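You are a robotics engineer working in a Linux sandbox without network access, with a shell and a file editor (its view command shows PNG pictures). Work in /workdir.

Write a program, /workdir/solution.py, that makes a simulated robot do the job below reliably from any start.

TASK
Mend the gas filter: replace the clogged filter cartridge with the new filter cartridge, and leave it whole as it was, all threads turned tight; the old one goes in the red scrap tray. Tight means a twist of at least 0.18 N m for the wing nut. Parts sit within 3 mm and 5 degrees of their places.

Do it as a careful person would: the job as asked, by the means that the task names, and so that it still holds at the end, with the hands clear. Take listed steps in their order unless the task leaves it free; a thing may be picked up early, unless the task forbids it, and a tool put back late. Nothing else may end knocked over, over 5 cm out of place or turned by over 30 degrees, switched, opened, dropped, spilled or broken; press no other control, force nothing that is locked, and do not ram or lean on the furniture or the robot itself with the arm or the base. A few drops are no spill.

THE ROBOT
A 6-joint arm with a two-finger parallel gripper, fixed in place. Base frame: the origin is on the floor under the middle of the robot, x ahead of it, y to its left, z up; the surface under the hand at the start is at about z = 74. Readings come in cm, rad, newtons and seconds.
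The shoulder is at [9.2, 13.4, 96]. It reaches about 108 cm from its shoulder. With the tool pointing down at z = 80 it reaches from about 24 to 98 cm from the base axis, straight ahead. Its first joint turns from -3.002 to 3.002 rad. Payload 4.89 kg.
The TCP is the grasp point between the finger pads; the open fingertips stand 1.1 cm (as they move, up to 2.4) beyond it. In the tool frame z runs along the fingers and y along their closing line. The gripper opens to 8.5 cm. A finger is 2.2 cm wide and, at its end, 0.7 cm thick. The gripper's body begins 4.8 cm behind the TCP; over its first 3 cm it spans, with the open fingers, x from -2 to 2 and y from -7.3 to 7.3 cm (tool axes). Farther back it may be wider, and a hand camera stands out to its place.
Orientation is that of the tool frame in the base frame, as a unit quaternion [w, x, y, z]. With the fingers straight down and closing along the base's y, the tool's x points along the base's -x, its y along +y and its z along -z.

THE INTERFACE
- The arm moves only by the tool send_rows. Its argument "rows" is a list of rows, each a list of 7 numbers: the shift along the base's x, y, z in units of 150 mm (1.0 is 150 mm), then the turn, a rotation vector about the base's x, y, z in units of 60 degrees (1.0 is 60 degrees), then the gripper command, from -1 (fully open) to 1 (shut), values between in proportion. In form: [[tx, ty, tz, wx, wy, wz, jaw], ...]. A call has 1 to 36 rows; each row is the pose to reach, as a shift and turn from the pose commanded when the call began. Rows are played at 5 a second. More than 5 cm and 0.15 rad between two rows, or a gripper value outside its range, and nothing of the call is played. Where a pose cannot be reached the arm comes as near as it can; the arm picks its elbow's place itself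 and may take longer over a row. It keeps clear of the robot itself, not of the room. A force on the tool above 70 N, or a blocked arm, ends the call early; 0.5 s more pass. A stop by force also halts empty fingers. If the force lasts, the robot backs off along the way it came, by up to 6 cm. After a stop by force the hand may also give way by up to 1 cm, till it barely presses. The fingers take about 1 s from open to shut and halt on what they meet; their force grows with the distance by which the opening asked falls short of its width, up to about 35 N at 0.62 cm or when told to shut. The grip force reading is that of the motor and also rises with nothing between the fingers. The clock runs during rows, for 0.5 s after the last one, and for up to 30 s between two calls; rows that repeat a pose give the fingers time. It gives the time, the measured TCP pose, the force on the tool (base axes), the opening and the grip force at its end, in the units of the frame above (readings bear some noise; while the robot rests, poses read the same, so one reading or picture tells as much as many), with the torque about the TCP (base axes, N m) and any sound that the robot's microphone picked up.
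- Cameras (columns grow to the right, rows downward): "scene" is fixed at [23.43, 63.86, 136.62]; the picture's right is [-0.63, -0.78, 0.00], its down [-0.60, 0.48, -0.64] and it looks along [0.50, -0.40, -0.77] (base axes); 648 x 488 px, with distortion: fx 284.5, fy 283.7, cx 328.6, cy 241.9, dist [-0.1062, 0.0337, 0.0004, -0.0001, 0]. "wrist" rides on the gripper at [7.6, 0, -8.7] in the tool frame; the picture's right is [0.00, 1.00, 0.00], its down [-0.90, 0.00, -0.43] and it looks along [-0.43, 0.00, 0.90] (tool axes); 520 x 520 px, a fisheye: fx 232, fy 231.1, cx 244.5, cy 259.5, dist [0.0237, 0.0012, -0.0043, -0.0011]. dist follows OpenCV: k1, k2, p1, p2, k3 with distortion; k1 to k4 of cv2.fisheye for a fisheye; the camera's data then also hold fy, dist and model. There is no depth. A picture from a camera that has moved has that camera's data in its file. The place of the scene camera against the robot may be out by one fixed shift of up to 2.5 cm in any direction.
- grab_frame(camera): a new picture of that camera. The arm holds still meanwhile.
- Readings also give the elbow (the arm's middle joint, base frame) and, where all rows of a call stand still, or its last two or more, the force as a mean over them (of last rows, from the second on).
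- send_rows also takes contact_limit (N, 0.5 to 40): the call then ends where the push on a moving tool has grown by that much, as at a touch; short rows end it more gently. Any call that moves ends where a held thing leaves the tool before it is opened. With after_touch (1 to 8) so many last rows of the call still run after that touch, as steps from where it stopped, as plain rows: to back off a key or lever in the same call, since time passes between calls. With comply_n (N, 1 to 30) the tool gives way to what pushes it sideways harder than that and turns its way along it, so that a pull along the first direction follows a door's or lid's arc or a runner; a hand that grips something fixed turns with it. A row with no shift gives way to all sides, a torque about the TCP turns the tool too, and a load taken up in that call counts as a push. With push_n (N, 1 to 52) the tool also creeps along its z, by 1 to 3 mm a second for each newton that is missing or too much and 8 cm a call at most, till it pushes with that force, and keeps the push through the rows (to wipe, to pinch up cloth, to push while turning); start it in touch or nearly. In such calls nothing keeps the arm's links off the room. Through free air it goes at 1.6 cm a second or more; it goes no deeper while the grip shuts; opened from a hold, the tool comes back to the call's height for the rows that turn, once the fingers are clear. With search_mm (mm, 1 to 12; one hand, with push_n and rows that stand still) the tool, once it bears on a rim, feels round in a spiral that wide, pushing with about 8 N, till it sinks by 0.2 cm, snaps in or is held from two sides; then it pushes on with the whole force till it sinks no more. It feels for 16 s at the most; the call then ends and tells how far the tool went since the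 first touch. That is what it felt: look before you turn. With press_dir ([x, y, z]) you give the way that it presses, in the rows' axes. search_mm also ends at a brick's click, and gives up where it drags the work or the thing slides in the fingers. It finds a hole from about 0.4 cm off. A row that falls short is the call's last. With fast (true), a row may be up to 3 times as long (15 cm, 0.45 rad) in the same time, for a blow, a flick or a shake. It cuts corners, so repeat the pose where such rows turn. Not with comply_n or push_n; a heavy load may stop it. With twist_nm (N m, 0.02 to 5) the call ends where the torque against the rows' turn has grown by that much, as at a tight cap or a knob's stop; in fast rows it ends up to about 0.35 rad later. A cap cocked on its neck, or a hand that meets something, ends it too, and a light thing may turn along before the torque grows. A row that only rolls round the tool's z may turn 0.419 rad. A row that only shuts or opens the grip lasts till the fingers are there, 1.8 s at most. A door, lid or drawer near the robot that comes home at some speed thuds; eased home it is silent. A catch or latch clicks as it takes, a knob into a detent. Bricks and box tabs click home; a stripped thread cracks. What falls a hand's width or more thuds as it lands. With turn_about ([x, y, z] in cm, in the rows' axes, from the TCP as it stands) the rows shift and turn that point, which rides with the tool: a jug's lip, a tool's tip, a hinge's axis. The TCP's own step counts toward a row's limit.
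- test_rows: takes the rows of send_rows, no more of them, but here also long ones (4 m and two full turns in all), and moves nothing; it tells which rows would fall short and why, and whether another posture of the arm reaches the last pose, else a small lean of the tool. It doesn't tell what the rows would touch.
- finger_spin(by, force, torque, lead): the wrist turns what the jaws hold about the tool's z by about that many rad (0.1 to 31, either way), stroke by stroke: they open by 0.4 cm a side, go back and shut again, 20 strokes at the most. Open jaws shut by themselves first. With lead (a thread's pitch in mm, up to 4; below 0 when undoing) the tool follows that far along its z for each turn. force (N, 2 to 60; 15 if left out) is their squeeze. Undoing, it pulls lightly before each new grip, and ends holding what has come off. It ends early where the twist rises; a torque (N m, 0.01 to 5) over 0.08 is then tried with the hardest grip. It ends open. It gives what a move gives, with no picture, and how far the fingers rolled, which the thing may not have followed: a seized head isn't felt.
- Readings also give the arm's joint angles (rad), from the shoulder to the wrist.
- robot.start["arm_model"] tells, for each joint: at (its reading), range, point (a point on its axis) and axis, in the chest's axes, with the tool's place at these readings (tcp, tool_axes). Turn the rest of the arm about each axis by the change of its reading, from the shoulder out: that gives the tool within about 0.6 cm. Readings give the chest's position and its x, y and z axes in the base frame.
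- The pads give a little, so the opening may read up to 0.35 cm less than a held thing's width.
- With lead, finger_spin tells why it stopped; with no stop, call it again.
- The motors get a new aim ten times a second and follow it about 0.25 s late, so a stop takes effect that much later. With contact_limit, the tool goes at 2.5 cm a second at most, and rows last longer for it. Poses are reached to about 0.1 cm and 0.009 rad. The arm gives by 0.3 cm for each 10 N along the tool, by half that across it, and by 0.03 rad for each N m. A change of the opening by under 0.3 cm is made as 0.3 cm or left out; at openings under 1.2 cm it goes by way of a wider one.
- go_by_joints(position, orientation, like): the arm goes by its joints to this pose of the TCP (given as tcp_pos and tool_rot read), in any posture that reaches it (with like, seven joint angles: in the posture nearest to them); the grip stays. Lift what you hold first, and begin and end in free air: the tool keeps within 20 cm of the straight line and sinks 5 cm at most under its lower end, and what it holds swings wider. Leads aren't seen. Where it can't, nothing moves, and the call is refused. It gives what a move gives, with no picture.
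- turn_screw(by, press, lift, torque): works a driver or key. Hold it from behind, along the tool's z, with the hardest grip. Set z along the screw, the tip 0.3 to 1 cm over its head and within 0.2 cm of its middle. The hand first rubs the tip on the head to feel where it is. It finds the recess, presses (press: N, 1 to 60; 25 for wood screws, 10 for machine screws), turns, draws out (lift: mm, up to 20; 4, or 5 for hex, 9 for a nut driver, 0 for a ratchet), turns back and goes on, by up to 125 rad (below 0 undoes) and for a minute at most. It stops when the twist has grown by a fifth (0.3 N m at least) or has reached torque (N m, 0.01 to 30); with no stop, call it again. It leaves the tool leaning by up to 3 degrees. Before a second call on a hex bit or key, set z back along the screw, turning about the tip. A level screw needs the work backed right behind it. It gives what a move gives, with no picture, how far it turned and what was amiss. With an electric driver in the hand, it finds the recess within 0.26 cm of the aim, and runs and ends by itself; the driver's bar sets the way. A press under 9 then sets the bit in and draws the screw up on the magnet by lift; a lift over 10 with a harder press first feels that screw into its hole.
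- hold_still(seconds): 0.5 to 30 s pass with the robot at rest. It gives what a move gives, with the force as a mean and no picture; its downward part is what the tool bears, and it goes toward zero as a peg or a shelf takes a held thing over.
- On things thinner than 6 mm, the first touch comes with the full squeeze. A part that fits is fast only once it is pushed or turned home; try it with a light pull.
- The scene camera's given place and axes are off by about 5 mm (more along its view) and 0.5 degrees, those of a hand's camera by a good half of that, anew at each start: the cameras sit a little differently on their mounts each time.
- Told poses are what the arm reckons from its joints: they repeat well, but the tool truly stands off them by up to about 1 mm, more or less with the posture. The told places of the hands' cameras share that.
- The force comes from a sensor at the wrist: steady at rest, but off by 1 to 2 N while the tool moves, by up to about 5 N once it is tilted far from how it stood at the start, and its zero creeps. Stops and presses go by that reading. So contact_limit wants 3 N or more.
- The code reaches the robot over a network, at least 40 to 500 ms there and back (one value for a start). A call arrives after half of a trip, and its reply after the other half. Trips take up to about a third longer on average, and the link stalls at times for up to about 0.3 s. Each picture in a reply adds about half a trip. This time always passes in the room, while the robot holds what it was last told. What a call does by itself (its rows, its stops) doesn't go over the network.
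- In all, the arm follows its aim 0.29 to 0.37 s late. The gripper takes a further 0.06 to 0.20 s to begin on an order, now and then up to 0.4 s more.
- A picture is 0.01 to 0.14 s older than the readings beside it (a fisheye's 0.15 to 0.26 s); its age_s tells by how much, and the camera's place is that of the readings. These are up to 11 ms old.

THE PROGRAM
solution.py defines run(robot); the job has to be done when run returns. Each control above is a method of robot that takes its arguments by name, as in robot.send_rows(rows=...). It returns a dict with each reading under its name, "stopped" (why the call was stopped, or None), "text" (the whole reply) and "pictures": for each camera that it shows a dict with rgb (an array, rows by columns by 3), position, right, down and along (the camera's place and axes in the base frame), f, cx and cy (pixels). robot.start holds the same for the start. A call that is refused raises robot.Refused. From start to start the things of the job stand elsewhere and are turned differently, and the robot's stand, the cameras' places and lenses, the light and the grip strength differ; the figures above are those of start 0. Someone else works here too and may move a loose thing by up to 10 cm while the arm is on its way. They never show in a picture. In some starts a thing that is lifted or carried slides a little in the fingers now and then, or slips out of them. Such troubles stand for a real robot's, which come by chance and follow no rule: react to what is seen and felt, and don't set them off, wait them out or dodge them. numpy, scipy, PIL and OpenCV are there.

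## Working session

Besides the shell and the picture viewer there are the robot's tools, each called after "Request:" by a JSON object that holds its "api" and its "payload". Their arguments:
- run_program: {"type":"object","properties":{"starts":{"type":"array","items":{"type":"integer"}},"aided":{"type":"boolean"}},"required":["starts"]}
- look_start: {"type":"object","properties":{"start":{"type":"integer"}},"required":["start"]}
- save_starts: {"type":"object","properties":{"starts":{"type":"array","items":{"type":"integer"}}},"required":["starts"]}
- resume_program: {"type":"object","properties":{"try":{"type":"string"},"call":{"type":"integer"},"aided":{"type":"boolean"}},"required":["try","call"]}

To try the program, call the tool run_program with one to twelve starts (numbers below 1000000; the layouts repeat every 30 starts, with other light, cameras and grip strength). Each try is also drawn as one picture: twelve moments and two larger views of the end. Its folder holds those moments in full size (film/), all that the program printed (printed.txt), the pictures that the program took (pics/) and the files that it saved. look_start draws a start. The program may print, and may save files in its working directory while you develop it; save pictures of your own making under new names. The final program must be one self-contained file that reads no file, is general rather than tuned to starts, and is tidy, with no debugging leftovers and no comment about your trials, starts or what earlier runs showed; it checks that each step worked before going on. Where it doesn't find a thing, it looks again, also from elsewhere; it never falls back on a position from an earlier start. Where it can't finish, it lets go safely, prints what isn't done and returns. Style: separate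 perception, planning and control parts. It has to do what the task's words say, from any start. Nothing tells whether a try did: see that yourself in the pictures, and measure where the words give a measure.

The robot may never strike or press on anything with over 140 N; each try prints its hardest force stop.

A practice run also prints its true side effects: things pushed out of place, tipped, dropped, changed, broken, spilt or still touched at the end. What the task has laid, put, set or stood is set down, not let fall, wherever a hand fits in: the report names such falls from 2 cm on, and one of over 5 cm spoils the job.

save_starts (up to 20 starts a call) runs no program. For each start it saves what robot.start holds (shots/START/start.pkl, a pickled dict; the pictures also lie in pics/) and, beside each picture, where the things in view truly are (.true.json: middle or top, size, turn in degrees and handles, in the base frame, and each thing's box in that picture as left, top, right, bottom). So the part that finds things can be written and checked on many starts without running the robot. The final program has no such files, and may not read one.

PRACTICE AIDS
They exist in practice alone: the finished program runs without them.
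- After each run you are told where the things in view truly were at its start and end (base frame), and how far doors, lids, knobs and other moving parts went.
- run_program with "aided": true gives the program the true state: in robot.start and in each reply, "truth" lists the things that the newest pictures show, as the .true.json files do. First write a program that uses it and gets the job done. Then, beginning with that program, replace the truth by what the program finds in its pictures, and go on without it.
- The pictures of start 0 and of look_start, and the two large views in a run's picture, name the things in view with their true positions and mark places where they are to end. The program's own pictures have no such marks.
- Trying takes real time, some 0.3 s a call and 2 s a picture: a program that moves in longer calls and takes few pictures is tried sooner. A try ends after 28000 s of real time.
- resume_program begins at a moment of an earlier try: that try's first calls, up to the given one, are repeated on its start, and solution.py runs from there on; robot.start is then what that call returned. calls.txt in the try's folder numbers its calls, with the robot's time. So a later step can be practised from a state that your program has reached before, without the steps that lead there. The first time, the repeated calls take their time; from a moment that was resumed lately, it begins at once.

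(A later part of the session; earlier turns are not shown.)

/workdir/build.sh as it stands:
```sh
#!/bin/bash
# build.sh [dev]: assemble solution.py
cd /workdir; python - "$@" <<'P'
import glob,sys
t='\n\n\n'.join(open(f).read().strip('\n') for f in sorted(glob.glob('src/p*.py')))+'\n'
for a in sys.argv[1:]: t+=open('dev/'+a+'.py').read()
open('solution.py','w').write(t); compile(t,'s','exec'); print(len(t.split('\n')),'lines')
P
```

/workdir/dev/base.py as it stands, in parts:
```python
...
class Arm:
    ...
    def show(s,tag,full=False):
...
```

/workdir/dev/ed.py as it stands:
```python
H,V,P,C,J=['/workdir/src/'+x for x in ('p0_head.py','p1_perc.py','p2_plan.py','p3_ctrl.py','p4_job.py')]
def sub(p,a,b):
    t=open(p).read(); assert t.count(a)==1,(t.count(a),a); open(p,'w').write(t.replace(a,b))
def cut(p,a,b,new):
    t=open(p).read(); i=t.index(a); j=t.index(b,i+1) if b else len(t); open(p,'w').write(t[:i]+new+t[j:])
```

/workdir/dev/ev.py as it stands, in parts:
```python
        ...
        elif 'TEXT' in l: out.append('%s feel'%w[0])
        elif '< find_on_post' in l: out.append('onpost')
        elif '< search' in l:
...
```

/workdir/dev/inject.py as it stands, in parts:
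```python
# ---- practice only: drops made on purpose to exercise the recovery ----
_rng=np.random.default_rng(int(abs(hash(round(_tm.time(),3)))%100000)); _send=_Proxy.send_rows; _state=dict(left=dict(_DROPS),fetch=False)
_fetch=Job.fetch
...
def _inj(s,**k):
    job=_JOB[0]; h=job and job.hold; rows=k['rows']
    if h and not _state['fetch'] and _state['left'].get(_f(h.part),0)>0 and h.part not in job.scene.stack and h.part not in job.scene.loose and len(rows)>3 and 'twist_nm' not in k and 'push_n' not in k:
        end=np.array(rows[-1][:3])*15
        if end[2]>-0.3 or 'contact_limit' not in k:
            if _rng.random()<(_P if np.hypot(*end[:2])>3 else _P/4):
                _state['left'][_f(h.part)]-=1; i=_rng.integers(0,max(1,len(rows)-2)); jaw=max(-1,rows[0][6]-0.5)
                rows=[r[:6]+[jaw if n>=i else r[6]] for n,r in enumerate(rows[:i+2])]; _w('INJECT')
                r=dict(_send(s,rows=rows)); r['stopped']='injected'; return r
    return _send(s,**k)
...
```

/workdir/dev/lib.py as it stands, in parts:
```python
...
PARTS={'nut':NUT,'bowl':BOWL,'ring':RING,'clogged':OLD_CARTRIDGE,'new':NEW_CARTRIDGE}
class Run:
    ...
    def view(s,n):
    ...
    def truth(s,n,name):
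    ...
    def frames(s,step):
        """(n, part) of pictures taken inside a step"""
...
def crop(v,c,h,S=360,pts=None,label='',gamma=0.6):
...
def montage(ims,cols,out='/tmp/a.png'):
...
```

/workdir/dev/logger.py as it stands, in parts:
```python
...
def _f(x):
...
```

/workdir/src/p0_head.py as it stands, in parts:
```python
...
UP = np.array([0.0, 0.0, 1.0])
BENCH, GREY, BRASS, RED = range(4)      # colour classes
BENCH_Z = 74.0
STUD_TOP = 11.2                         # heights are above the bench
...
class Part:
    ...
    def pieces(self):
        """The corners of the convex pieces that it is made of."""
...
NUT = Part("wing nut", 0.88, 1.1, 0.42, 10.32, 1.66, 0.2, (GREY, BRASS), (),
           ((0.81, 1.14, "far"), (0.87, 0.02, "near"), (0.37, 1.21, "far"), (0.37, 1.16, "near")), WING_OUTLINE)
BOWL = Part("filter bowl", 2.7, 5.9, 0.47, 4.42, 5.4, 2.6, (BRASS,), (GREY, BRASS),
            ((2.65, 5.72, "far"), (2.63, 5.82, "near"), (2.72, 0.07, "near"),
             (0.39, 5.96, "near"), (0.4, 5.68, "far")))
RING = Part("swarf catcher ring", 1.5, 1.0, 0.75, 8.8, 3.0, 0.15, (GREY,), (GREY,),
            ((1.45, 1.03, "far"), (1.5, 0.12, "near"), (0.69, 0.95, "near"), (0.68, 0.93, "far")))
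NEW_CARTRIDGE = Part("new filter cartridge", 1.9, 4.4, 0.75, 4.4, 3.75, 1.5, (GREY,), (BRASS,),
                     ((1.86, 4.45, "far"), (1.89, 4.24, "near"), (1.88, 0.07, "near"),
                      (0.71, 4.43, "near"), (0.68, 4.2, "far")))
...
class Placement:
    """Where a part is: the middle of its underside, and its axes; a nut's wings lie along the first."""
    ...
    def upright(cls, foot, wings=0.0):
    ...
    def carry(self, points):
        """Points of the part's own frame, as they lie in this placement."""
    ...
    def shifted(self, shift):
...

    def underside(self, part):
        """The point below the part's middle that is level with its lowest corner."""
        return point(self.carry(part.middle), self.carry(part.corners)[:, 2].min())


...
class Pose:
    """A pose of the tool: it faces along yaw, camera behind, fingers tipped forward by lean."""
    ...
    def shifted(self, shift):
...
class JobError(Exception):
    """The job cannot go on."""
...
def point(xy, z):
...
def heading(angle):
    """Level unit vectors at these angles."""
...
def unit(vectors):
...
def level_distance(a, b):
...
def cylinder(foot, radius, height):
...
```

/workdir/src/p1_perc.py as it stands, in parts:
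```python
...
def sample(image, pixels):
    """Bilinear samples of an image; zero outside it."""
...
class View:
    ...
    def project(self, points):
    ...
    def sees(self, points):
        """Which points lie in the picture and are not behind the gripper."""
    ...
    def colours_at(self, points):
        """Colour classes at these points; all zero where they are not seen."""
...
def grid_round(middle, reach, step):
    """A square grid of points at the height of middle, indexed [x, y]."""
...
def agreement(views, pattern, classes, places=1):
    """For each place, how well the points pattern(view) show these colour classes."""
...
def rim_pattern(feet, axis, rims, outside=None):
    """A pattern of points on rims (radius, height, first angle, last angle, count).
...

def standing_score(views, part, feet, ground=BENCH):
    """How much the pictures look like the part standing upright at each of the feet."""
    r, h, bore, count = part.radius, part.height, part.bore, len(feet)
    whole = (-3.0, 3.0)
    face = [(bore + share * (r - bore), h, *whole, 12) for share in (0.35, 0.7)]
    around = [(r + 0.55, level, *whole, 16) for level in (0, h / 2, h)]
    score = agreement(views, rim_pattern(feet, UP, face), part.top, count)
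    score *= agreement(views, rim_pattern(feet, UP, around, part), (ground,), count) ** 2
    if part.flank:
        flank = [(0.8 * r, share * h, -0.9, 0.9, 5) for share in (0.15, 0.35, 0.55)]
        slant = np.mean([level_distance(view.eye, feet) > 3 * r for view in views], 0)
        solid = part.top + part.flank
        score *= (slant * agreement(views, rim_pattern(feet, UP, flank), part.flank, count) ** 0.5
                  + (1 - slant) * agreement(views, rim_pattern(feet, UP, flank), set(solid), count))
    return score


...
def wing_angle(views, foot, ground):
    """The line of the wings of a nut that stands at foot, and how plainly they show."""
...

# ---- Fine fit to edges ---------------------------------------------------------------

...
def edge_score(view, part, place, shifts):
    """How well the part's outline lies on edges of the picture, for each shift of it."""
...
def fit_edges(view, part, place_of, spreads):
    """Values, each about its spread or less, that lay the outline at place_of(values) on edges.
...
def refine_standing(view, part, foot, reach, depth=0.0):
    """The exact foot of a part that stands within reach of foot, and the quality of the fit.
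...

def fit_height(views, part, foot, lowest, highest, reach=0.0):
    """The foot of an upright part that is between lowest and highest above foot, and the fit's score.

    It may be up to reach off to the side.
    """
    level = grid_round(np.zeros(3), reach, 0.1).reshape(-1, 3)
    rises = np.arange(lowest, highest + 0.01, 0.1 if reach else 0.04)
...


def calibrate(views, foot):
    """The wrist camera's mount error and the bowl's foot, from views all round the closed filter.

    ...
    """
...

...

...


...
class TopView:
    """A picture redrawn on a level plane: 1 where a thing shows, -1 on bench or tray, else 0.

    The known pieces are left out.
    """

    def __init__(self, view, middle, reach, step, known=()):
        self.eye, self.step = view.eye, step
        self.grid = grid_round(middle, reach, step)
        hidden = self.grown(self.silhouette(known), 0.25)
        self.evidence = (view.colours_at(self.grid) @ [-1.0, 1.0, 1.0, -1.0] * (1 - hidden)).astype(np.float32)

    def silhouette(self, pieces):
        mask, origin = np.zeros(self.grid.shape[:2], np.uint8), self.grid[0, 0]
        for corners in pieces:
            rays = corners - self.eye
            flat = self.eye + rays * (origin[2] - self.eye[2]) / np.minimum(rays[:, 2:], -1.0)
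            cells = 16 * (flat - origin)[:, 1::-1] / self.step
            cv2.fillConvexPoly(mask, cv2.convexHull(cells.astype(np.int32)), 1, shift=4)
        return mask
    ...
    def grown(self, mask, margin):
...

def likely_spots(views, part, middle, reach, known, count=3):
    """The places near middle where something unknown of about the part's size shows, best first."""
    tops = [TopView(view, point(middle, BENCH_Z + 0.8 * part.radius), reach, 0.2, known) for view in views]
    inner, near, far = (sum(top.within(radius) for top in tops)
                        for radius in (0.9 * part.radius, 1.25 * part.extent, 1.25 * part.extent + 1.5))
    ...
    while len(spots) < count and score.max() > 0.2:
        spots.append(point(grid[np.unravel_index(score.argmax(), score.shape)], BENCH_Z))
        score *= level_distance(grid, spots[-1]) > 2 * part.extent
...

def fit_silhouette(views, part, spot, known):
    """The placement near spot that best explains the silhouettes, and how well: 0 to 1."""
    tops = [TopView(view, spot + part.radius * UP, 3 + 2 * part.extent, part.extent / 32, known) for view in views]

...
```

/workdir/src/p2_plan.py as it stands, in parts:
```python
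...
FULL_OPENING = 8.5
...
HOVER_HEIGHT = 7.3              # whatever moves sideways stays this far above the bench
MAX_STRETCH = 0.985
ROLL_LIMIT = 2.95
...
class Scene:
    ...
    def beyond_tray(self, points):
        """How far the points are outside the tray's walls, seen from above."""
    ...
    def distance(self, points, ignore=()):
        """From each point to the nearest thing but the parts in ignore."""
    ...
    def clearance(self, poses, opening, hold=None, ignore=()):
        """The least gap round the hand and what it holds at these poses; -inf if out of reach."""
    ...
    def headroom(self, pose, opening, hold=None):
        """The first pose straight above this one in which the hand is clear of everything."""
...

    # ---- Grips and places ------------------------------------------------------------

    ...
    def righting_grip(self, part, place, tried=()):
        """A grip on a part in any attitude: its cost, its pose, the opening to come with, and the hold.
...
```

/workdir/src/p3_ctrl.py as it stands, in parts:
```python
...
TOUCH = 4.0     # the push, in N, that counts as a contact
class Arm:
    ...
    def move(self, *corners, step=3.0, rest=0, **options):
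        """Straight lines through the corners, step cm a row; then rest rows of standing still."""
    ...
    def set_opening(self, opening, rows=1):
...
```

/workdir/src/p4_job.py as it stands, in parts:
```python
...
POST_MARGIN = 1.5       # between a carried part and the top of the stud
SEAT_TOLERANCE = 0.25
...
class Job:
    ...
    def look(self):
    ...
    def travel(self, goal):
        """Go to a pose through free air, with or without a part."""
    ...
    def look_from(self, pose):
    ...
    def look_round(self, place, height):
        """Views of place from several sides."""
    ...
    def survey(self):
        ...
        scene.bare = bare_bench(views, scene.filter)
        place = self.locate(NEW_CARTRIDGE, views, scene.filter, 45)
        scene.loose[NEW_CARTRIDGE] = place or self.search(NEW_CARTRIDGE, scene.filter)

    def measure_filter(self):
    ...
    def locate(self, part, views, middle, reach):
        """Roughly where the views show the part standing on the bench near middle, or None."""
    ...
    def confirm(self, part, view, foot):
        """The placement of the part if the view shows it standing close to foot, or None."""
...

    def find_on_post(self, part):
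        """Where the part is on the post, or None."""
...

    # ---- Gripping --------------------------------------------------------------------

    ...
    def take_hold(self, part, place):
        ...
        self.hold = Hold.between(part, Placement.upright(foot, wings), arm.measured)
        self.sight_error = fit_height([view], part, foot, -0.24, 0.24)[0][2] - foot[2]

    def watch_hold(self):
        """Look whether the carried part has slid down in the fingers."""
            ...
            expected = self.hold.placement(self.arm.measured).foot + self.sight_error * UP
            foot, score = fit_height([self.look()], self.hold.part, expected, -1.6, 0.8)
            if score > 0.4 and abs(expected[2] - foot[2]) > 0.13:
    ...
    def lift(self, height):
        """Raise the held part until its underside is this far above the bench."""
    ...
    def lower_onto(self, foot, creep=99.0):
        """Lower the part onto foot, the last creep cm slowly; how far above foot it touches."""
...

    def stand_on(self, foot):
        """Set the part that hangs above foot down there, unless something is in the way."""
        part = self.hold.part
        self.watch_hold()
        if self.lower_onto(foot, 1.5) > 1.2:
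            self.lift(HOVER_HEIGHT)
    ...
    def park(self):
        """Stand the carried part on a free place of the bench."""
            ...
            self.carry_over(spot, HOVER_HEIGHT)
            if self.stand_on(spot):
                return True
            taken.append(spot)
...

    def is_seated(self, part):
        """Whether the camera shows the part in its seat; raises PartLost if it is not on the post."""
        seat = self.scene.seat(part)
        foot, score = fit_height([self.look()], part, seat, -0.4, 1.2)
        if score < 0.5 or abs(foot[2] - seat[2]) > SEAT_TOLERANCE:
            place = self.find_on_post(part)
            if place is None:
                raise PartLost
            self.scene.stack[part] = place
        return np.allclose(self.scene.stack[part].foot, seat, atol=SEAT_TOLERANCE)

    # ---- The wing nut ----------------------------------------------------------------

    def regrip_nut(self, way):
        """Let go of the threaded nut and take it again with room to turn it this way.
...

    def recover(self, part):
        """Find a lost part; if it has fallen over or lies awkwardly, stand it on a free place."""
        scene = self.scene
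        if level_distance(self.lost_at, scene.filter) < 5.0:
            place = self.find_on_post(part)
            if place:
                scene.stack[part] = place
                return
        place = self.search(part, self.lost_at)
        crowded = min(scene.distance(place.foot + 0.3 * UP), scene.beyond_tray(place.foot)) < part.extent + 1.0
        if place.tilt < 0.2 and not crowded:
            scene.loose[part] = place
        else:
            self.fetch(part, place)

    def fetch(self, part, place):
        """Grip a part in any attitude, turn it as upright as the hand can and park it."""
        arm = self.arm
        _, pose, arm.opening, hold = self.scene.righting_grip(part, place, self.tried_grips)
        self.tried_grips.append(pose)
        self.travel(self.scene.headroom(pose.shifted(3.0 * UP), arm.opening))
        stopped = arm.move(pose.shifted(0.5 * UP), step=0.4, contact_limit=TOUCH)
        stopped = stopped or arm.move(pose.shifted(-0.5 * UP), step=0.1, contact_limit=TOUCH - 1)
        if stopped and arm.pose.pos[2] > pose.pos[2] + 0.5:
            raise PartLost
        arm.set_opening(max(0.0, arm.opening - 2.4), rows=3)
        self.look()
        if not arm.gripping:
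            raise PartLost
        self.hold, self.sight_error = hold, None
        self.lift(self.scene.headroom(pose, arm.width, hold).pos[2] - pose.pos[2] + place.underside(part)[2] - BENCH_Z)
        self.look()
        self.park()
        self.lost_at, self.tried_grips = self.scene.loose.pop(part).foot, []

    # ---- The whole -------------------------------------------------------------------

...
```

```bash
cd /workdir/dev && python - <<'E'
from lib import *
ims=[]
for d in sorted(glob.glob('/workdir/runs/01[58]_*')):
    R=Run(d.split('/')[-1]); L=R.log; last=None
    for i,l in enumerate(L):
        if '= fit_height' in l and l.count('V')>=2:
            ns=list(map(int,re.findall(r'V(\d+)',l))); p=l.split()[5]; t=next((R.truth(n,p) for n in ns if R.truth(n,p)),None); P=PARTS[p]
            key=(p,str(t and t['centre']))
            if key==last: continue
            last=key
            vs=[R.view(n) for n in ns]; seat=R.filter+P.seat*UP
            f,s=fit_height(vs,P,seat,-0.1,1.2,0.8); f0,s0=fit_height(vs,P,seat,-0.1,1.2,0.2)
            q=np.mean([refine_standing(v,P,f0,0.05)[1] for v in vs])
            face=[(P.bore+sh*(P.radius-P.bore),P.height,-3,3,12) for sh in (.35,.7)]
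            c=agreement(vs,rim_pattern(f[None],UP,face),P.top)[0]
            d='r%.1f z%.1f t%d'%(level_distance(t['centre'],R.filter),t['centre'][2]-74,t['tilt']) if t else '-'
            print(R.start,ns[0],p,d,'wide %.2f'%s,(f-seat).round(1),'narrow %.2f'%s0,(f0-seat).round(1)[2],'q %.2f c %.2f'%(q,c))
            if (R.start,p) in((3,'bowl'),(14,'nut'),(14,'bowl'),(17,'new')) or t and t['tilt']==20: ims+=[crop(v,R.filter+7*UP,110,260,None,'%d/%d'%(R.start,n)) for v,n in zip(vs,ns)][:2]
montage(ims[:20],5)
E
```

```text
37 142 ring r0.0 z9.3 t0 wide 0.65 [0.1 0.  0. ] narrow 0.65 0.0 q 0.78 c 0.95
14 111 nut r1.6 z11.4 t0 wide 0.58 [-0.8  0.   0.1] narrow 0.50 1.2 q 0.43 c 0.99
14 124 nut r1.2 z11.4 t0 wide 0.58 [-0.5  0.   0.8] narrow 0.52 1.2 q 0.49 c 0.94
14 137 nut r1.4 z11.4 t0 wide 0.60 [-0.3 -0.1  1.2] narrow 0.59 1.2 q 0.53 c 0.88
14 150 nut r1.7 z11.4 t0 wide 0.63 [-0.5 -0.4  1. ] narrow 0.60 0.4 q 0.55 c 0.87
14 162 nut r2.0 z11.4 t0 wide 0.60 [-0.8 -0.6  1. ] narrow 0.51 1.1 q 0.59 c 0.77
14 174 nut r15.4 z0.7 t119 wide 0.40 [ 0.7 -0.2  0.6] narrow 0.38 1.0 q 0.45 c 0.90
14 284 ring r0.0 z9.3 t0 wide 0.67 [0. 0. 0.] narrow 0.67 0.0 q 0.83 c 0.96
14 300 ring r0.1 z9.7 t20 wide 0.64 [ 0.1 -0.2  0.6] narrow 0.64 0.6 q 0.71 c 0.85
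14 312 ring r0.0 z9.3 t0 wide 0.66 [0.1 0.  0. ] narrow 0.66 0.0 q 0.74 c 0.97
14 398 bowl r51.5 z2.9 t180 wide 0.53 [0.  0.  0.1] narrow 0.53 0.1 q 0.56 c 0.01
17 124 bowl r0.1 z7.4 t0 wide 0.75 [ 0.  -0.1  0. ] narrow 0.75 0.0 q 0.86 c 0.90
17 151 ring r0.0 z9.3 t0 wide 0.69 [0. 0. 0.] narrow 0.69 0.0 q 0.75 c 0.97
17 178 clogged r0.0 z6.6 t0 wide 0.70 [0. 0. 0.] narrow 0.70 0.0 q 0.81 c 0.99
17 214 new r6.9 z1.9 t90 wide 0.51 [-0.7 -0.8  0.5] narrow 0.44 -0.1 q 0.45 c 0.46
21 109 nut r0.1 z12.1 t0 wide 0.73 [0.  0.  0.7] narrow 0.73 0.7 q 0.84 c 0.97
21 123 nut r10.7 z1.1 t0 wide 0.41 [ 0.7 -0.4  0.6] narrow 0.40 1.2 q 0.52 c 0.87
21 181 ring r0.1 z9.3 t0 wide 0.66 [0. 0. 0.] narrow 0.66 0.0 q 0.78 c 0.97
21 309 new r11.4 z2.2 t180 wide 0.48 [-0.8 -0.7  0.5] narrow 0.39 -0.1 q 0.53 c 0.49
3 124 bowl r0.5 z8.3 t20 wide 0.46 [ 0.6 -0.8  0.7] narrow 0.41 1.0 q 0.40 c 0.90
8 107 nut r0.1 z12.1 t0 wide 0.76 [0.  0.  0.7] narrow 0.76 0.7 q 0.75 c 0.99
8 227 ring r0.1 z9.3 t0 wide 0.66 [0. 0. 0.] narrow 0.66 0.0 q 0.75 c 0.97
8 243 ring r0.1 z9.3 t0 wide 0.66 [ 0.  -0.1  0. ] narrow 0.66 0.0 q 0.78 c 0.98
```

View /tmp/a.png

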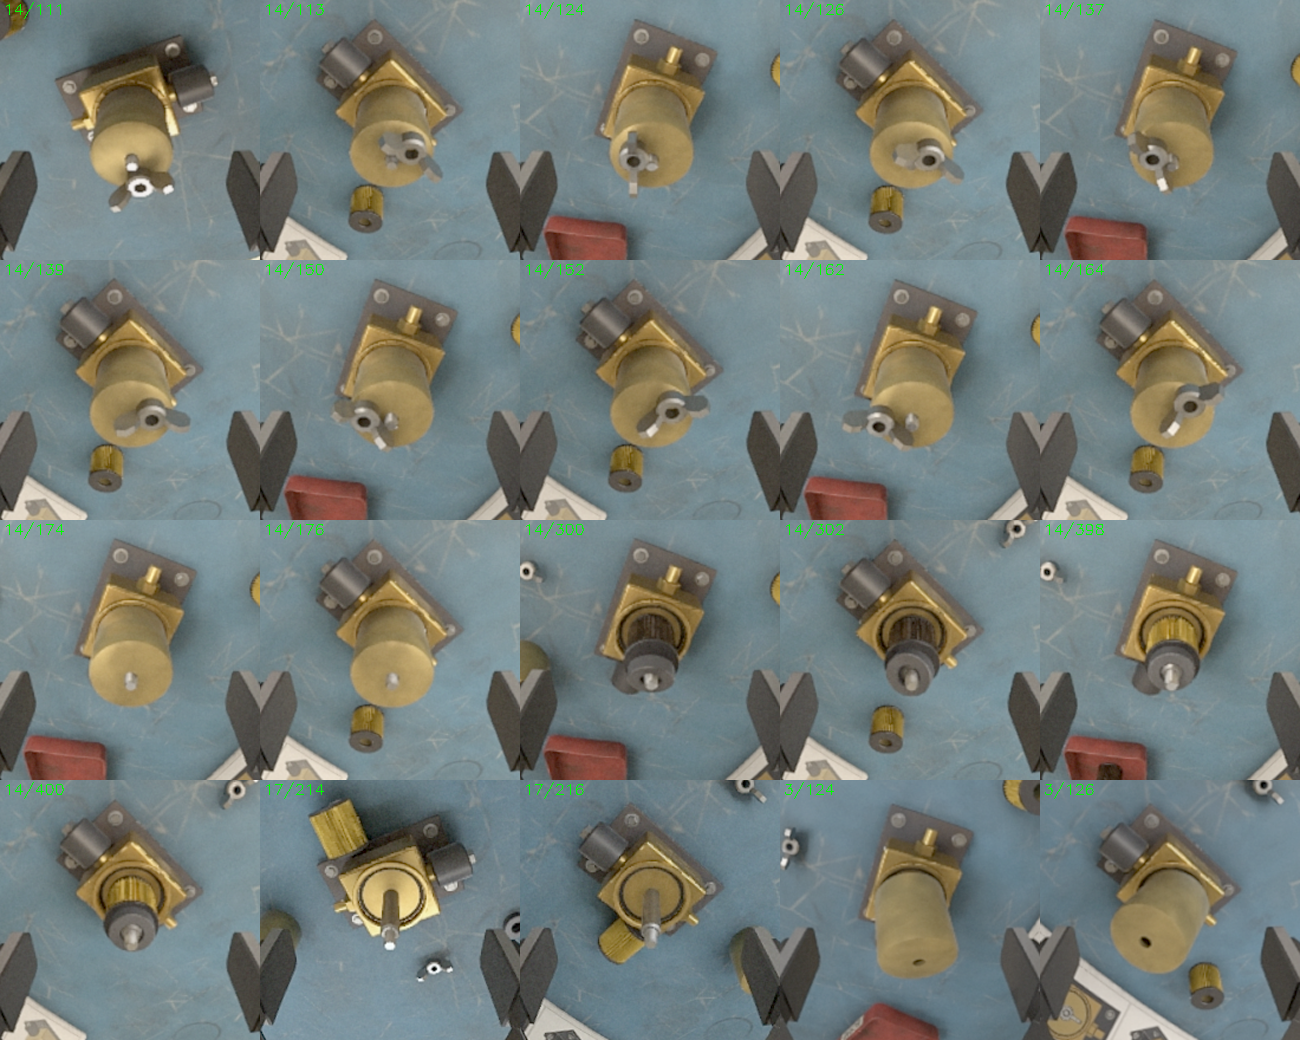

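```bash
cd /workdir/dev && python - <<'E'
from lib import *
R=Run('018_start8'); ims=[]
l=[l for l in R.log if '= fit_silhouette' in l and 'bowl' in l]
for x in l[:3]:
    print(x[:160])
    for n in map(int,re.findall(r'V(\d+)',x)):
        t=R.truth(n,'bowl')
        if t: ims.append(crop(R.view(n),np.array(t['centre']),80,250,None,'%d t%d'%(n,t['tilt'])))
ims=ims[:6]
im=cv2.imread(sorted(glob.glob(R.dir+'/pics/*scene.png'))[0]); im2=cv2.imread(sorted(glob.glob('/workdir/runs/018_start11/pics/*scene.png'))[0])
top=np.hstack(ims+[ims[0]*0]*(6-len(ims))); bot=cv2.resize(np.hstack([im,im2]),(1500,565))
cv2.imwrite('/tmp/a.png',np.vstack([top,bot]))
E
```

```text
 149 333.7       = fit_silhouette (V145,V147,V149) bowl -> (Pl([32.15 29.68 76.78] w134 t90 h44),0.93) 0.1s
 174 399.0       = fit_silhouette (V170,V172,V174) bowl -> (Pl([44.38 52.60 74.00] w-43),0.98) 0.2s
 200 458.1       = fit_silhouette (V196,V198,V200) bowl -> (Pl([44.76 52.43 74.00] w-6),0.99) 0.1s
```

View /tmp/a.png

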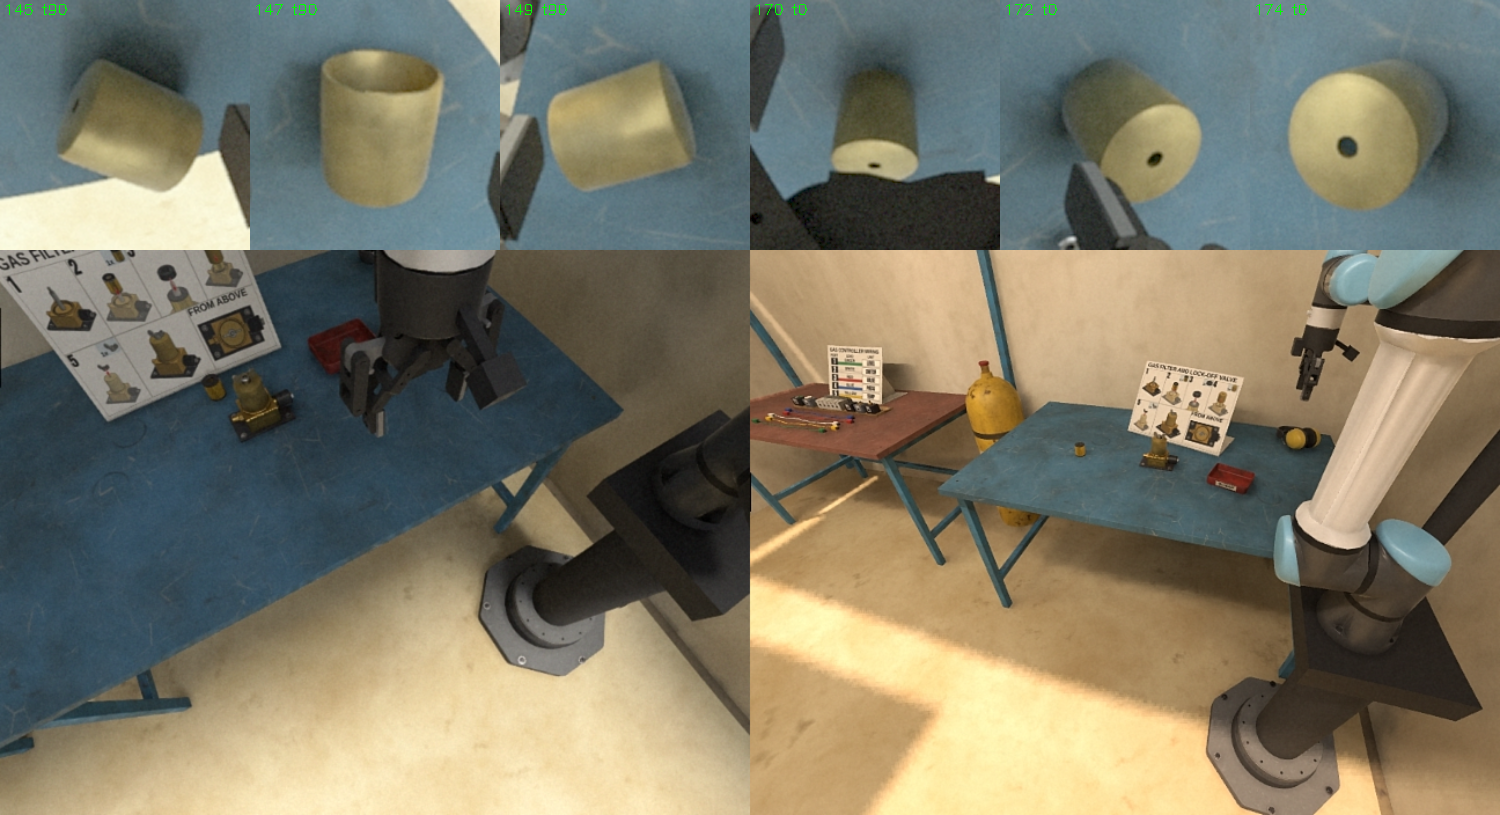

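```bash
cd /workdir/dev && python - <<'E'
from lib import *
R=Run('018_start21'); ims=[]
for p in('ring','new'):
    for tl in (0,180):
        c=[]
        for n in sorted(R.fr):
            t=R.truth(n,p)
            if t and abs(t['tilt']-tl)<3 and R.fr[n]['cam']=='wrist':
                v=R.view(n); P=np.array(t['centre'])
                if v.sees(P[None])[0]: c.append((np.linalg.norm(P-v.eye),n))
        for d,n in sorted(c)[:3]:
            t=R.truth(n,p); ims.append(crop(R.view(n),np.array(t['centre']),int(750/d) if p=='new' else int(520/d),240,None,'%s %d t%d'%(p,n,t['tilt'])))
montage(ims,6)
E
```

```text
(no output)
```

View /tmp/a.png

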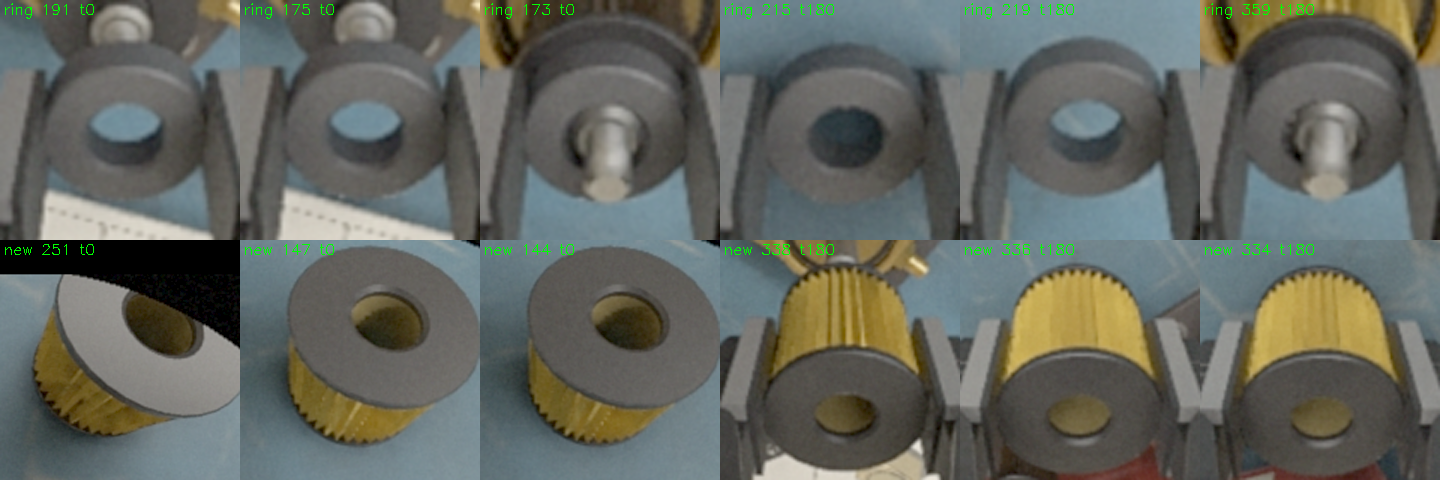

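```bash
cd /workdir && PYTHONPATH=dev python - <<'E'
from ed import *
sub(H,'''    def underside(self, part):
        """The point below''','''    def end_for_end(self, part):
        """The part in the same room, the other way round."""
        return Placement(self.carry(part.height * UP), self.axes * [1.0, -1.0, -1.0])

    def underside(self, part):
        """The point below''')
# ---- perception
sub(V,'''def standing_score(views, part, feet, ground=BENCH):
    """How much the pictures look like the part standing upright at each of the feet."""
    r, h, bore, count = part.radius, part.height, part.bore, len(feet)
    whole = (-3.0, 3.0)
    face = [(bore + share * (r - bore), h, *whole, 12) for share in (0.35, 0.7)]
    around = [(r + 0.55, level, *whole, 16) for level in (0, h / 2, h)]
    score = agreement(views, rim_pattern(feet, UP, face), part.top, count)
    score *= agreement''','''def top_score(views, part, feet, axis=UP):
    """How well the colours of the part's top show, for each of the feet."""
    face = [(part.bore + share * (part.radius - part.bore), part.height, -3.0, 3.0, 12) for share in (0.35, 0.7)]
    return agreement(views, rim_pattern(feet, axis, face), part.top, len(feet))


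def standing_score(views, part, feet, ground=BENCH):
    """How much the pictures look like the part standing upright at each of the feet."""
    r, h, count = part.radius, part.height, len(feet)
    around = [(r + 0.55, level, -3.0, 3.0, 16) for level in (0, h / 2, h)]
    score = top_score(views, part, feet)
    score *= agreement''')
sub(V,'''# ---- Fine fit to edges ---''','''def hole_contrast(view, place):
    """How much darker than its surroundings the hole shows in the top of a bowl at place: 0 to 1."""
    middles = grid_round(BOWL.height * UP, 0.5, 0.1).reshape(-1, 1, 3)
    circle = heading(np.linspace(0, 2 * np.pi, 12, endpoint=False))
    hole, around = (sample(view.shades, view.project(place.carry(middles + radius * circle))).mean(2) ** 2
                    for radius in (0.15, 0.95))
    return float((1 - hole.mean(1) / np.percentile(around, 20, axis=1)).max())


# ---- Fine fit to edges ---''')
cut(V,'def fit_height','def calibrate','''def fit_height(view, part, foot, lowest, highest):
    """The foot of an upright part that is between lowest and highest above foot, and the fit's score."""
    shifts = np.arange(lowest, highest + 0.01, 0.04)[:, None] * UP
    scores = edge_score(view, part, Placement.upright(foot), shifts)
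    return foot + shifts[scores.argmax()], float(scores.max())


def fit_on_post(views, part, seat):
    """The best placement of a part that hangs on the post at or above its seat, maybe askew; and its quality."""
    play = max(part.radius - 1.7, 0.2)
    level = grid_round(np.zeros(3), play, 0.1 + play / 10).reshape(-1, 3)
    shifts = np.concatenate([level + rise * UP for rise in np.arange(-0.1, 1.3, 0.1 + play / 10)])
    leaning = [tilt * heading(turn) for tilt in (0.17, 0.34) for turn in np.radians(np.arange(0, 360, 30))]
    best = (0.0, None)
    for turn in [np.zeros(3)] + (leaning if part is not NUT else []):
        axes = Rotation.from_rotvec(turn).as_matrix()
        place = Placement(seat + part.middle - axes @ part.middle, axes)
        scores = np.mean([edge_score(view, part, place, shifts) for view in views], 0) - 0.08 * np.linalg.norm(turn)
        if scores.max() > best[0]:
            best = (scores.max(), place.shifted(shifts[scores.argmax()]))
    place = best[1]
    quality = np.mean([fit_edges(view, part, place.shifted, np.full(3, 0.05))[1] for view in views])
    return place, float(quality * min(1.0, top_score(views, part, place.foot[None], place.axis)[0] / 0.75))


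''')
cut(V,'''    """A picture redrawn on a level plane''','    def silhouette','''    """A picture redrawn on a level plane: 1 where a thing shows, -1 on bench or tray, else 0.

    The known pieces are left out, but for a flat brass top, against which grey things show.
    """

    def __init__(self, view, middle, reach, step, known=(), brass_top=None):
        self.eye, self.step = view.eye, step
        self.grid = grid_round(middle, reach, step)
        colours = view.colours_at(self.grid)
        evidence = colours @ [-1.0, 1.0, 1.0, -1.0] * (1 - self.grown(self.silhouette(known), 0.25))
        if brass_top is not None:
            higher = [piece for piece in known if piece[:, 2].max() > brass_top[:, 2].max() + 0.1]
            higher = [np.maximum(piece, [-np.inf, -np.inf, brass_top[0, 2]]) for piece in higher]
            covered = self.grown(self.silhouette(higher) | (1 - self.silhouette([brass_top])), 0.1)
            evidence += colours @ [0.0, 1.0, -1.0, 0.0] * (1 - covered)
        self.evidence = evidence.astype(np.float32)

''')
cut(V,'def likely_spots','    inner, near, far','''def likely_spots(views, part, middle, reach, known, brass_top=None, count=3):
    """The places near middle where something unknown of about the part's size shows, best first."""
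    tops = [TopView(view, middle + 0.8 * part.radius * UP, reach, 0.2, known, brass_top) for view in views]
''')
sub(V,'score.shape)], BENCH_Z))','score.shape)], middle[2]))')
sub(V,'''def fit_silhouette(views, part, spot, known):''','''def fit_silhouette(views, part, spot, known, brass_top=None):''')
sub(V,'''    tops = [TopView(view, spot + part.radius * UP, 3 + 2 * part.extent, part.extent / 32, known) for view in views]''',
'''    tops = [TopView(view, spot + part.radius * UP, 3 + 2 * part.extent, part.extent / 32, known, brass_top)
            for view in views]''')
# ---- planning
sub(P,'''    # ---- Grips and places ---''','''    def viewpoint_of_top(self, part, place):
        """A clear pose that looks aslant at the top of a part in any attitude, or None."""
        top, bearing = place.carry(part.height * UP), self.shape.bearing(place.foot)
        for rise, back, turn in product((9.5, 14.0), (6.0, 2.0, 10.0), (0, 0.5, -0.5, 1, -1, 1.6, -1.6, 2.2, -2.2, 2.8)):
            pose = Pose(point(top, BENCH_Z + rise) - back * heading(bearing + turn), bearing + turn)
            slant = unit(pose.pos + pose.axes @ CAMERA_PLACE - top) @ place.axis
            if 0.5 < slant < 0.9 and self.clearance([pose], FULL_OPENING) > 1.5:
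                return pose
        return None

    # ---- Grips and places ---''')
sub(P,'MAX_STRETCH = 0.985','CAMERA_PLACE = (7.6, 0.0, -8.7)  # in the tool frame\nMAX_STRETCH = 0.985')
# ---- job
cut(J,'    def find_on_post','    # ---- Gripping','''    def find_on_filter(self, part):
        """Where the part is on the post, or the nut on the bowl's top; None if it is not there."""
        seat = self.scene.seat(part)
        views = self.look_round(self.scene.filter + STUD_TOP * UP, 5.0)
        place, quality = fit_on_post(views, part, seat)
        if quality > 0.65 and place.tilt < 0.1 and level_distance(place.foot, seat) < 0.25:
            foot = point(seat, place.foot[2]) if place.foot[2] > seat[2] + SEAT_TOLERANCE else seat
            return Placement.upright(foot, wing_angle(views, foot, BRASS)[0] if part is NUT else 0.0)
        if part is NUT:
            known, top = self.scene.pieces(), cylinder(seat, BOWL.radius, 0.0)
            for spot in likely_spots(views, part, seat, 6.0, known, top, count=1):
                place, match = fit_silhouette(views, part, spot, known, top)
                return place if match > 0.55 else None
        return place if quality > 0.6 and part is not NUT else None

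    def search(self, part, near):
        """Search the bench outwards from near for a part in any attitude; gives its placement, or None."""
        near, best, examined = point(near, BENCH_Z), (None, 0.5), []
        rings = [near + radius * heading(np.linspace(0, 2 * np.pi, count, endpoint=False))
                 for radius, count in ((0.0, 2), (28.0, 6), (54.0, 12), (0.0, 1))]
        for middle in np.concatenate(rings):
            views, known = self.look_round(middle, 20.0), self.scene.pieces()
            for spot in likely_spots(views, part, middle, 22.0, known) if views else ():
                if all(level_distance(spot, other) > 2.0 for other in examined):
                    examined.append(spot)
                    close = self.look_round(spot, 9.0) or views
                    place, match = fit_silhouette(close, part, spot, known)
                    standing = place.tilt < 0.2 and any(self.confirm(part, view, place.foot) for view in close)
                    if match > (0.5 if standing else 0.7):
                        return place
                    best = max(best, (place, match), key=lambda result: result[1])
        return best[0]

    def right_way_round(self, place):
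        """The placement of a fallen bowl, turned end for end if its closed end is the other one."""
        for end in (place, place.end_for_end(BOWL)):
            pose = self.scene.viewpoint_of_top(BOWL, end)
            if pose:
                return end if hole_contrast(self.look_from(pose), end) > 0.25 else end.end_for_end(BOWL)
        return place

    def find(self, part, near):
        """Find a part wherever it has got to from near."""
        beside_filter = level_distance(near, self.scene.filter) < 10.0
        place = self.find_on_filter(part) if beside_filter else None
        if place is None:
            place = self.search(part, near)
            if place and part is BOWL:
                place = self.right_way_round(place)
        place = place or self.find_on_filter(part)
        if place is None:
            raise JobError(f"the {part.name} was not found")
        return place

''')
sub(J,'''        place = self.locate(NEW_CARTRIDGE, views, scene.filter, 45)
        scene.loose[NEW_CARTRIDGE] = place or self.search(NEW_CARTRIDGE, scene.filter)
''','''        place = self.locate(NEW_CARTRIDGE, views, scene.filter, 45) or self.search(NEW_CARTRIDGE, scene.filter)
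        if place is None:
            raise JobError("the new filter cartridge was not found")
        scene.loose[NEW_CARTRIDGE] = place
''')
sub(J,'fit_height([view], part, foot, -0.24, 0.24)','fit_height(view, part, foot, -0.24, 0.24)')
sub(J,'fit_height([self.look()], self.hold.part, expected','fit_height(self.look(), self.hold.part, expected')
cut(J,'    def is_seated','    # ---- The wing nut','''    def is_seated(self, part):
        """Whether the camera shows the part in its seat."""
        scene, seat = self.scene, self.scene.seat(part)
        foot, score = fit_height(self.look(), part, seat, -0.4, 1.2)
        if score > 0.5 and abs(foot[2] - seat[2]) < SEAT_TOLERANCE:
            return True
        del scene.stack[part]
        place = self.find_on_filter(part)
        if place is None or not np.allclose(place.foot, seat):
            raise PartLost
        scene.stack[part] = place
        return True

''')
cut(J,'    def recover','    # ---- The whole','''    def recover(self, part):
        """Find a lost part; if it has fallen over or lies awkwardly, stand it on a free place."""
        scene = self.scene
        place = self.find(part, self.lost_at)
        room = min(scene.distance(place.foot + 0.3 * UP), scene.beyond_tray(place.foot))
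        if place.tilt < 0.1 and level_distance(place.foot, scene.filter) < 0.1:
            scene.stack[part] = place
        elif place.tilt < 0.2 and room > part.extent + 1.0:
            scene.loose[part] = place
        else:
            self.fetch(part, place)

    def fetch(self, part, place):
        """Grip a part in any attitude, turn it as upright as the hand can and park it."""
        arm, scene = self.arm, self.scene
        _, pose, arm.opening, hold = scene.righting_grip(part, place, self.tried_grips)
        self.tried_grips.append(pose)
        self.travel(scene.headroom(pose.shifted(3.0 * UP), arm.opening))
        stopped = arm.move(pose.shifted(0.5 * UP), step=0.4, contact_limit=TOUCH)
        stopped = stopped or arm.move(pose.shifted(-0.5 * UP), step=0.1, contact_limit=TOUCH - 1)
        if stopped and arm.pose.pos[2] > pose.pos[2] + 0.5:
            raise PartLost
        arm.set_opening(max(0.0, arm.opening - 2.4), rows=3)
        self.look()
        if not arm.gripping:
            raise PartLost
        self.hold, self.sight_error = hold, None
        if level_distance(place.foot, scene.filter) < 2 * part.extent:
            self.lift(STUD_TOP + POST_MARGIN)
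        else:
            self.lift(hold.underside(scene.headroom(pose, arm.width, hold))[2] - BENCH_Z)
        self.look()
        self.park()
        self.lost_at, self.tried_grips = scene.loose.pop(part).foot, []

''')
sub(J,'''    def stand_on(self, foot):
        """Set the part that hangs above foot down there, unless something is in the way."""
        part = self.hold.part
        self.watch_hold()
        if self.lower_onto(foot, 1.5) > 1.2:''','''    def stand_on(self, foot, allowance=1.2):
        """Set the part that hangs above foot down there, unless it touches more than allowance too early."""
        part = self.hold.part
        self.watch_hold()
        if self.lower_onto(foot, 1.5) > allowance:''')
sub(J,'''            if self.stand_on(spot):
''','''            if self.stand_on(spot, 1.2 + 2.0 * len(taken)):
''')
E
sed -i 's/^_wrapm(Scene,.righting_grip.)$//; s/,.find_lying.,.fit_lying./,"fit_on_post","hole_contrast"/' dev/logger.py
sed -i "s/'< find_on_post' in l/'< find_on_filter' in l/" dev/ev.py
cat > dev/t_post.py <<'E'
from lib import *
def scene_for(R,n,p):
    return [k.astype(float) for k in R.fr[n]['known']]
for d in sorted(glob.glob('/workdir/runs/01[58]_*')):
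    R=Run(d.split('/')[-1]); L=R.log; last=None
    for i,l in enumerate(L):
        if '= fit_height' in l and l.count('V')>=2:
            ns=list(map(int,re.findall(r'V(\d+)',l))); p=l.split()[5]; t=next((R.truth(n,p) for n in ns if R.truth(n,p)),None); P=PARTS[p]
            key=(p,str(t and t['centre']))
            if key==last: continue
            last=key
            vs=[R.view(n) for n in ns]; seat=R.filter+P.seat*UP; t0=time.time()
            pl,q=fit_on_post(vs,P,seat); c=pl.carry(P.middle)
            d='r%.1f z%.1f t%d'%(level_distance(t['centre'],R.filter),t['centre'][2]-74,t['tilt']) if t else '-'
            o='%d %d %s %s | q%.2f t%.0f err %s %.1fs'%(R.start,ns[0],p,d,q,np.degrees(pl.tilt),(c-t['centre']).round(1),time.time()-t0)
            if p=='nut':
                known=scene_for(R,ns[0],p); top=cylinder(seat,2.7,0.0)
                for sp in likely_spots(vs,P,seat,6.0,known,top,1):
                    pl,m=fit_silhouette(vs,P,sp,known,top); o+=' | sil %.2f t%.0f err %s w%.0f/%d'%(m,np.degrees(pl.tilt),(pl.carry(P.middle)-t['centre']).round(1),np.degrees(pl.wings),t['yaw'])
            print(o)
            if p=='new' and R.start==17: continue
    for n,p in R.frames('is_seated')[:1]:
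        if p=='new' and R.start in(2,5,34,36,40): print('ring absent',R.start,'%.2f'%fit_on_post([R.view(n)],RING,R.filter+RING.seat*UP)[1])
R=Run('018_start8')
pl=Placement(np.array([32.15,29.68,76.78]),(Rotation.from_euler('ZX',[np.radians(134),np.pi/2])).as_matrix())
print([['%.2f %.2f'%(unit(R.view(n).eye-e.carry(5.9*UP))@e.axis,hole_contrast(R.view(n),e)) for e in (pl,pl.end_for_end(BOWL))] for n in (145,147,149)])
print(['%.2f'%hole_contrast(R.view(n),Placement.upright(np.array([44.38,52.6,74]))) for n in (170,172,174)])
E
cd dev; python t_post.py
```

```text
ring absent 2 0.44
ring absent 34 0.50
ring absent 36 0.41
37 142 ring r0.0 z9.3 t0 | q0.78 t0 err [ 0. -0.  0.] 0.5s
ring absent 40 0.36
ring absent 5 0.54
14 111 nut r1.6 z11.4 t0 | q0.45 t0 err [1.4 0.1 1.2] 0.1s | sil 0.83 t0 err [ 0. -0.  0.] w99/-82
14 124 nut r1.2 z11.4 t0 | q0.53 t0 err [ 1.  -0.4  1.1] 0.1s | sil 0.77 t0 err [ 0.  -0.1  0. ] w112/-69
14 137 nut r1.4 z11.4 t0 | q0.56 t0 err [ 1.1 -0.6  1.2] 0.2s | sil 0.72 t0 err [-0.  -0.1  0. ] w139/-41
14 150 nut r1.7 z11.4 t0 | q0.55 t0 err [ 1.5 -0.1  0.4] 0.1s | sil 0.78 t0 err [0. 0. 0.] w162/-19
14 162 nut r2.0 z11.4 t0 | q0.54 t0 err [1.7 0.3 0.3] 0.2s | sil 0.79 t0 err [ 0.1 -0.   0. ] w-4/-3
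14 174 nut r15.4 z0.7 t119 | q0.41 t0 err [15.   3.  11.7] 0.1s | sil 0.00 t0 err [12.7 -3.9 10.7] w10/-104
14 284 ring r0.0 z9.3 t0 | q0.83 t0 err [ 0.1 -0.1  0. ] 0.4s
14 300 ring r0.1 z9.7 t20 | q0.85 t19 err [0.1 0.  0.1] 0.4s
14 312 ring r0.0 z9.3 t0 | q0.78 t0 err [ 0.1 -0.1  0. ] 0.5s
14 398 bowl r51.5 z2.9 t180 | q0.00 t0 err [35.1 37.6  4.6] 2.7s
17 124 bowl r0.1 z7.4 t0 | q0.83 t0 err [-0.   0.1  0.1] 2.6s
17 151 ring r0.0 z9.3 t0 | q0.76 t0 err [ 0.  -0.1  0. ] 0.5s
17 178 clogged r0.0 z6.6 t0 | q0.80 t0 err [-0.1 -0.1  0. ] 0.6s
17 214 new r6.9 z1.9 t90 | q0.31 t19 err [-6.6 -2.3  4.6] 0.5s
21 109 nut r0.1 z12.1 t0 | q0.82 t0 err [-0.  -0.1  0.1] 0.1s | sil 0.62 t125 err [ 0.2 -0.6  0. ] w108/-86
21 123 nut r10.7 z1.1 t0 | q0.53 t0 err [ 9.4  5.1 11.5] 0.1s
21 181 ring r0.1 z9.3 t0 | q0.79 t0 err [-0.  -0.1  0. ] 0.5s
21 309 new r11.4 z2.2 t180 | q0.36 t19 err [9.6 5.8 4.3] 0.6s
3 124 bowl r0.5 z8.3 t20 | q0.72 t19 err [ 0.1 -0.  -0. ] 2.8s
8 107 nut r0.1 z12.1 t0 | q0.80 t0 err [-0.1  0.1  0.1] 0.2s | sil 0.59 t87 err [-0.4  0.  -0.2] w-113/-92
8 227 ring r0.1 z9.3 t0 | q0.71 t0 err [-0. -0.  0.] 0.5s
8 243 ring r0.1 z9.3 t0 | q0.79 t0 err [-0. -0.  0.] 0.5s
[['0.23 0.41', '-0.49 -0.06'], ['-0.62 -0.01', '0.36 -0.27'], ['0.15 0.03', '-0.43 -0.08']]
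['0.74', '0.92', '0.81']
```

```bash
cd /workdir && python - <<'E'
t=open('dev/inject.py').read()
t=t.replace("_state=dict(left=dict(_DROPS),fetch=False)","_state=dict(left=0,fetch=False,k=0)\n_tr=Job.transfer\ndef _t2(self,*a):\n    _state['left']=_DROPS[_state['k']] if _state['k']<8 else 0; _state['k']+=1; return _tr(self,*a)\nJob.transfer=_t2")
t=t.replace("_state['left'].get(_f(h.part),0)>0","_state['left']>0").replace("_state['left'][_f(h.part)]-=1; i=_rng.integers(0,max(1,len(rows)-2))","_state['left']-=1; i=_rng.integers(0,max(1,len(rows)-2))")
t=t.replace("if _rng.random()<(_P if np.hypot(*end[:2])>3 else _P/4):","if _rng.random()<(_P if np.hypot(*end[:2])>3 else _P/8):")
open('dev/inject.py','w').write(t)
E
cat > dev/cfg.py <<'E'

_DROPS=[1,1,1,0,1,1,1,1]; _P=0.9; _UPTO=11
E
./build.sh logger cfg inject
```

```text
1987 lines
```

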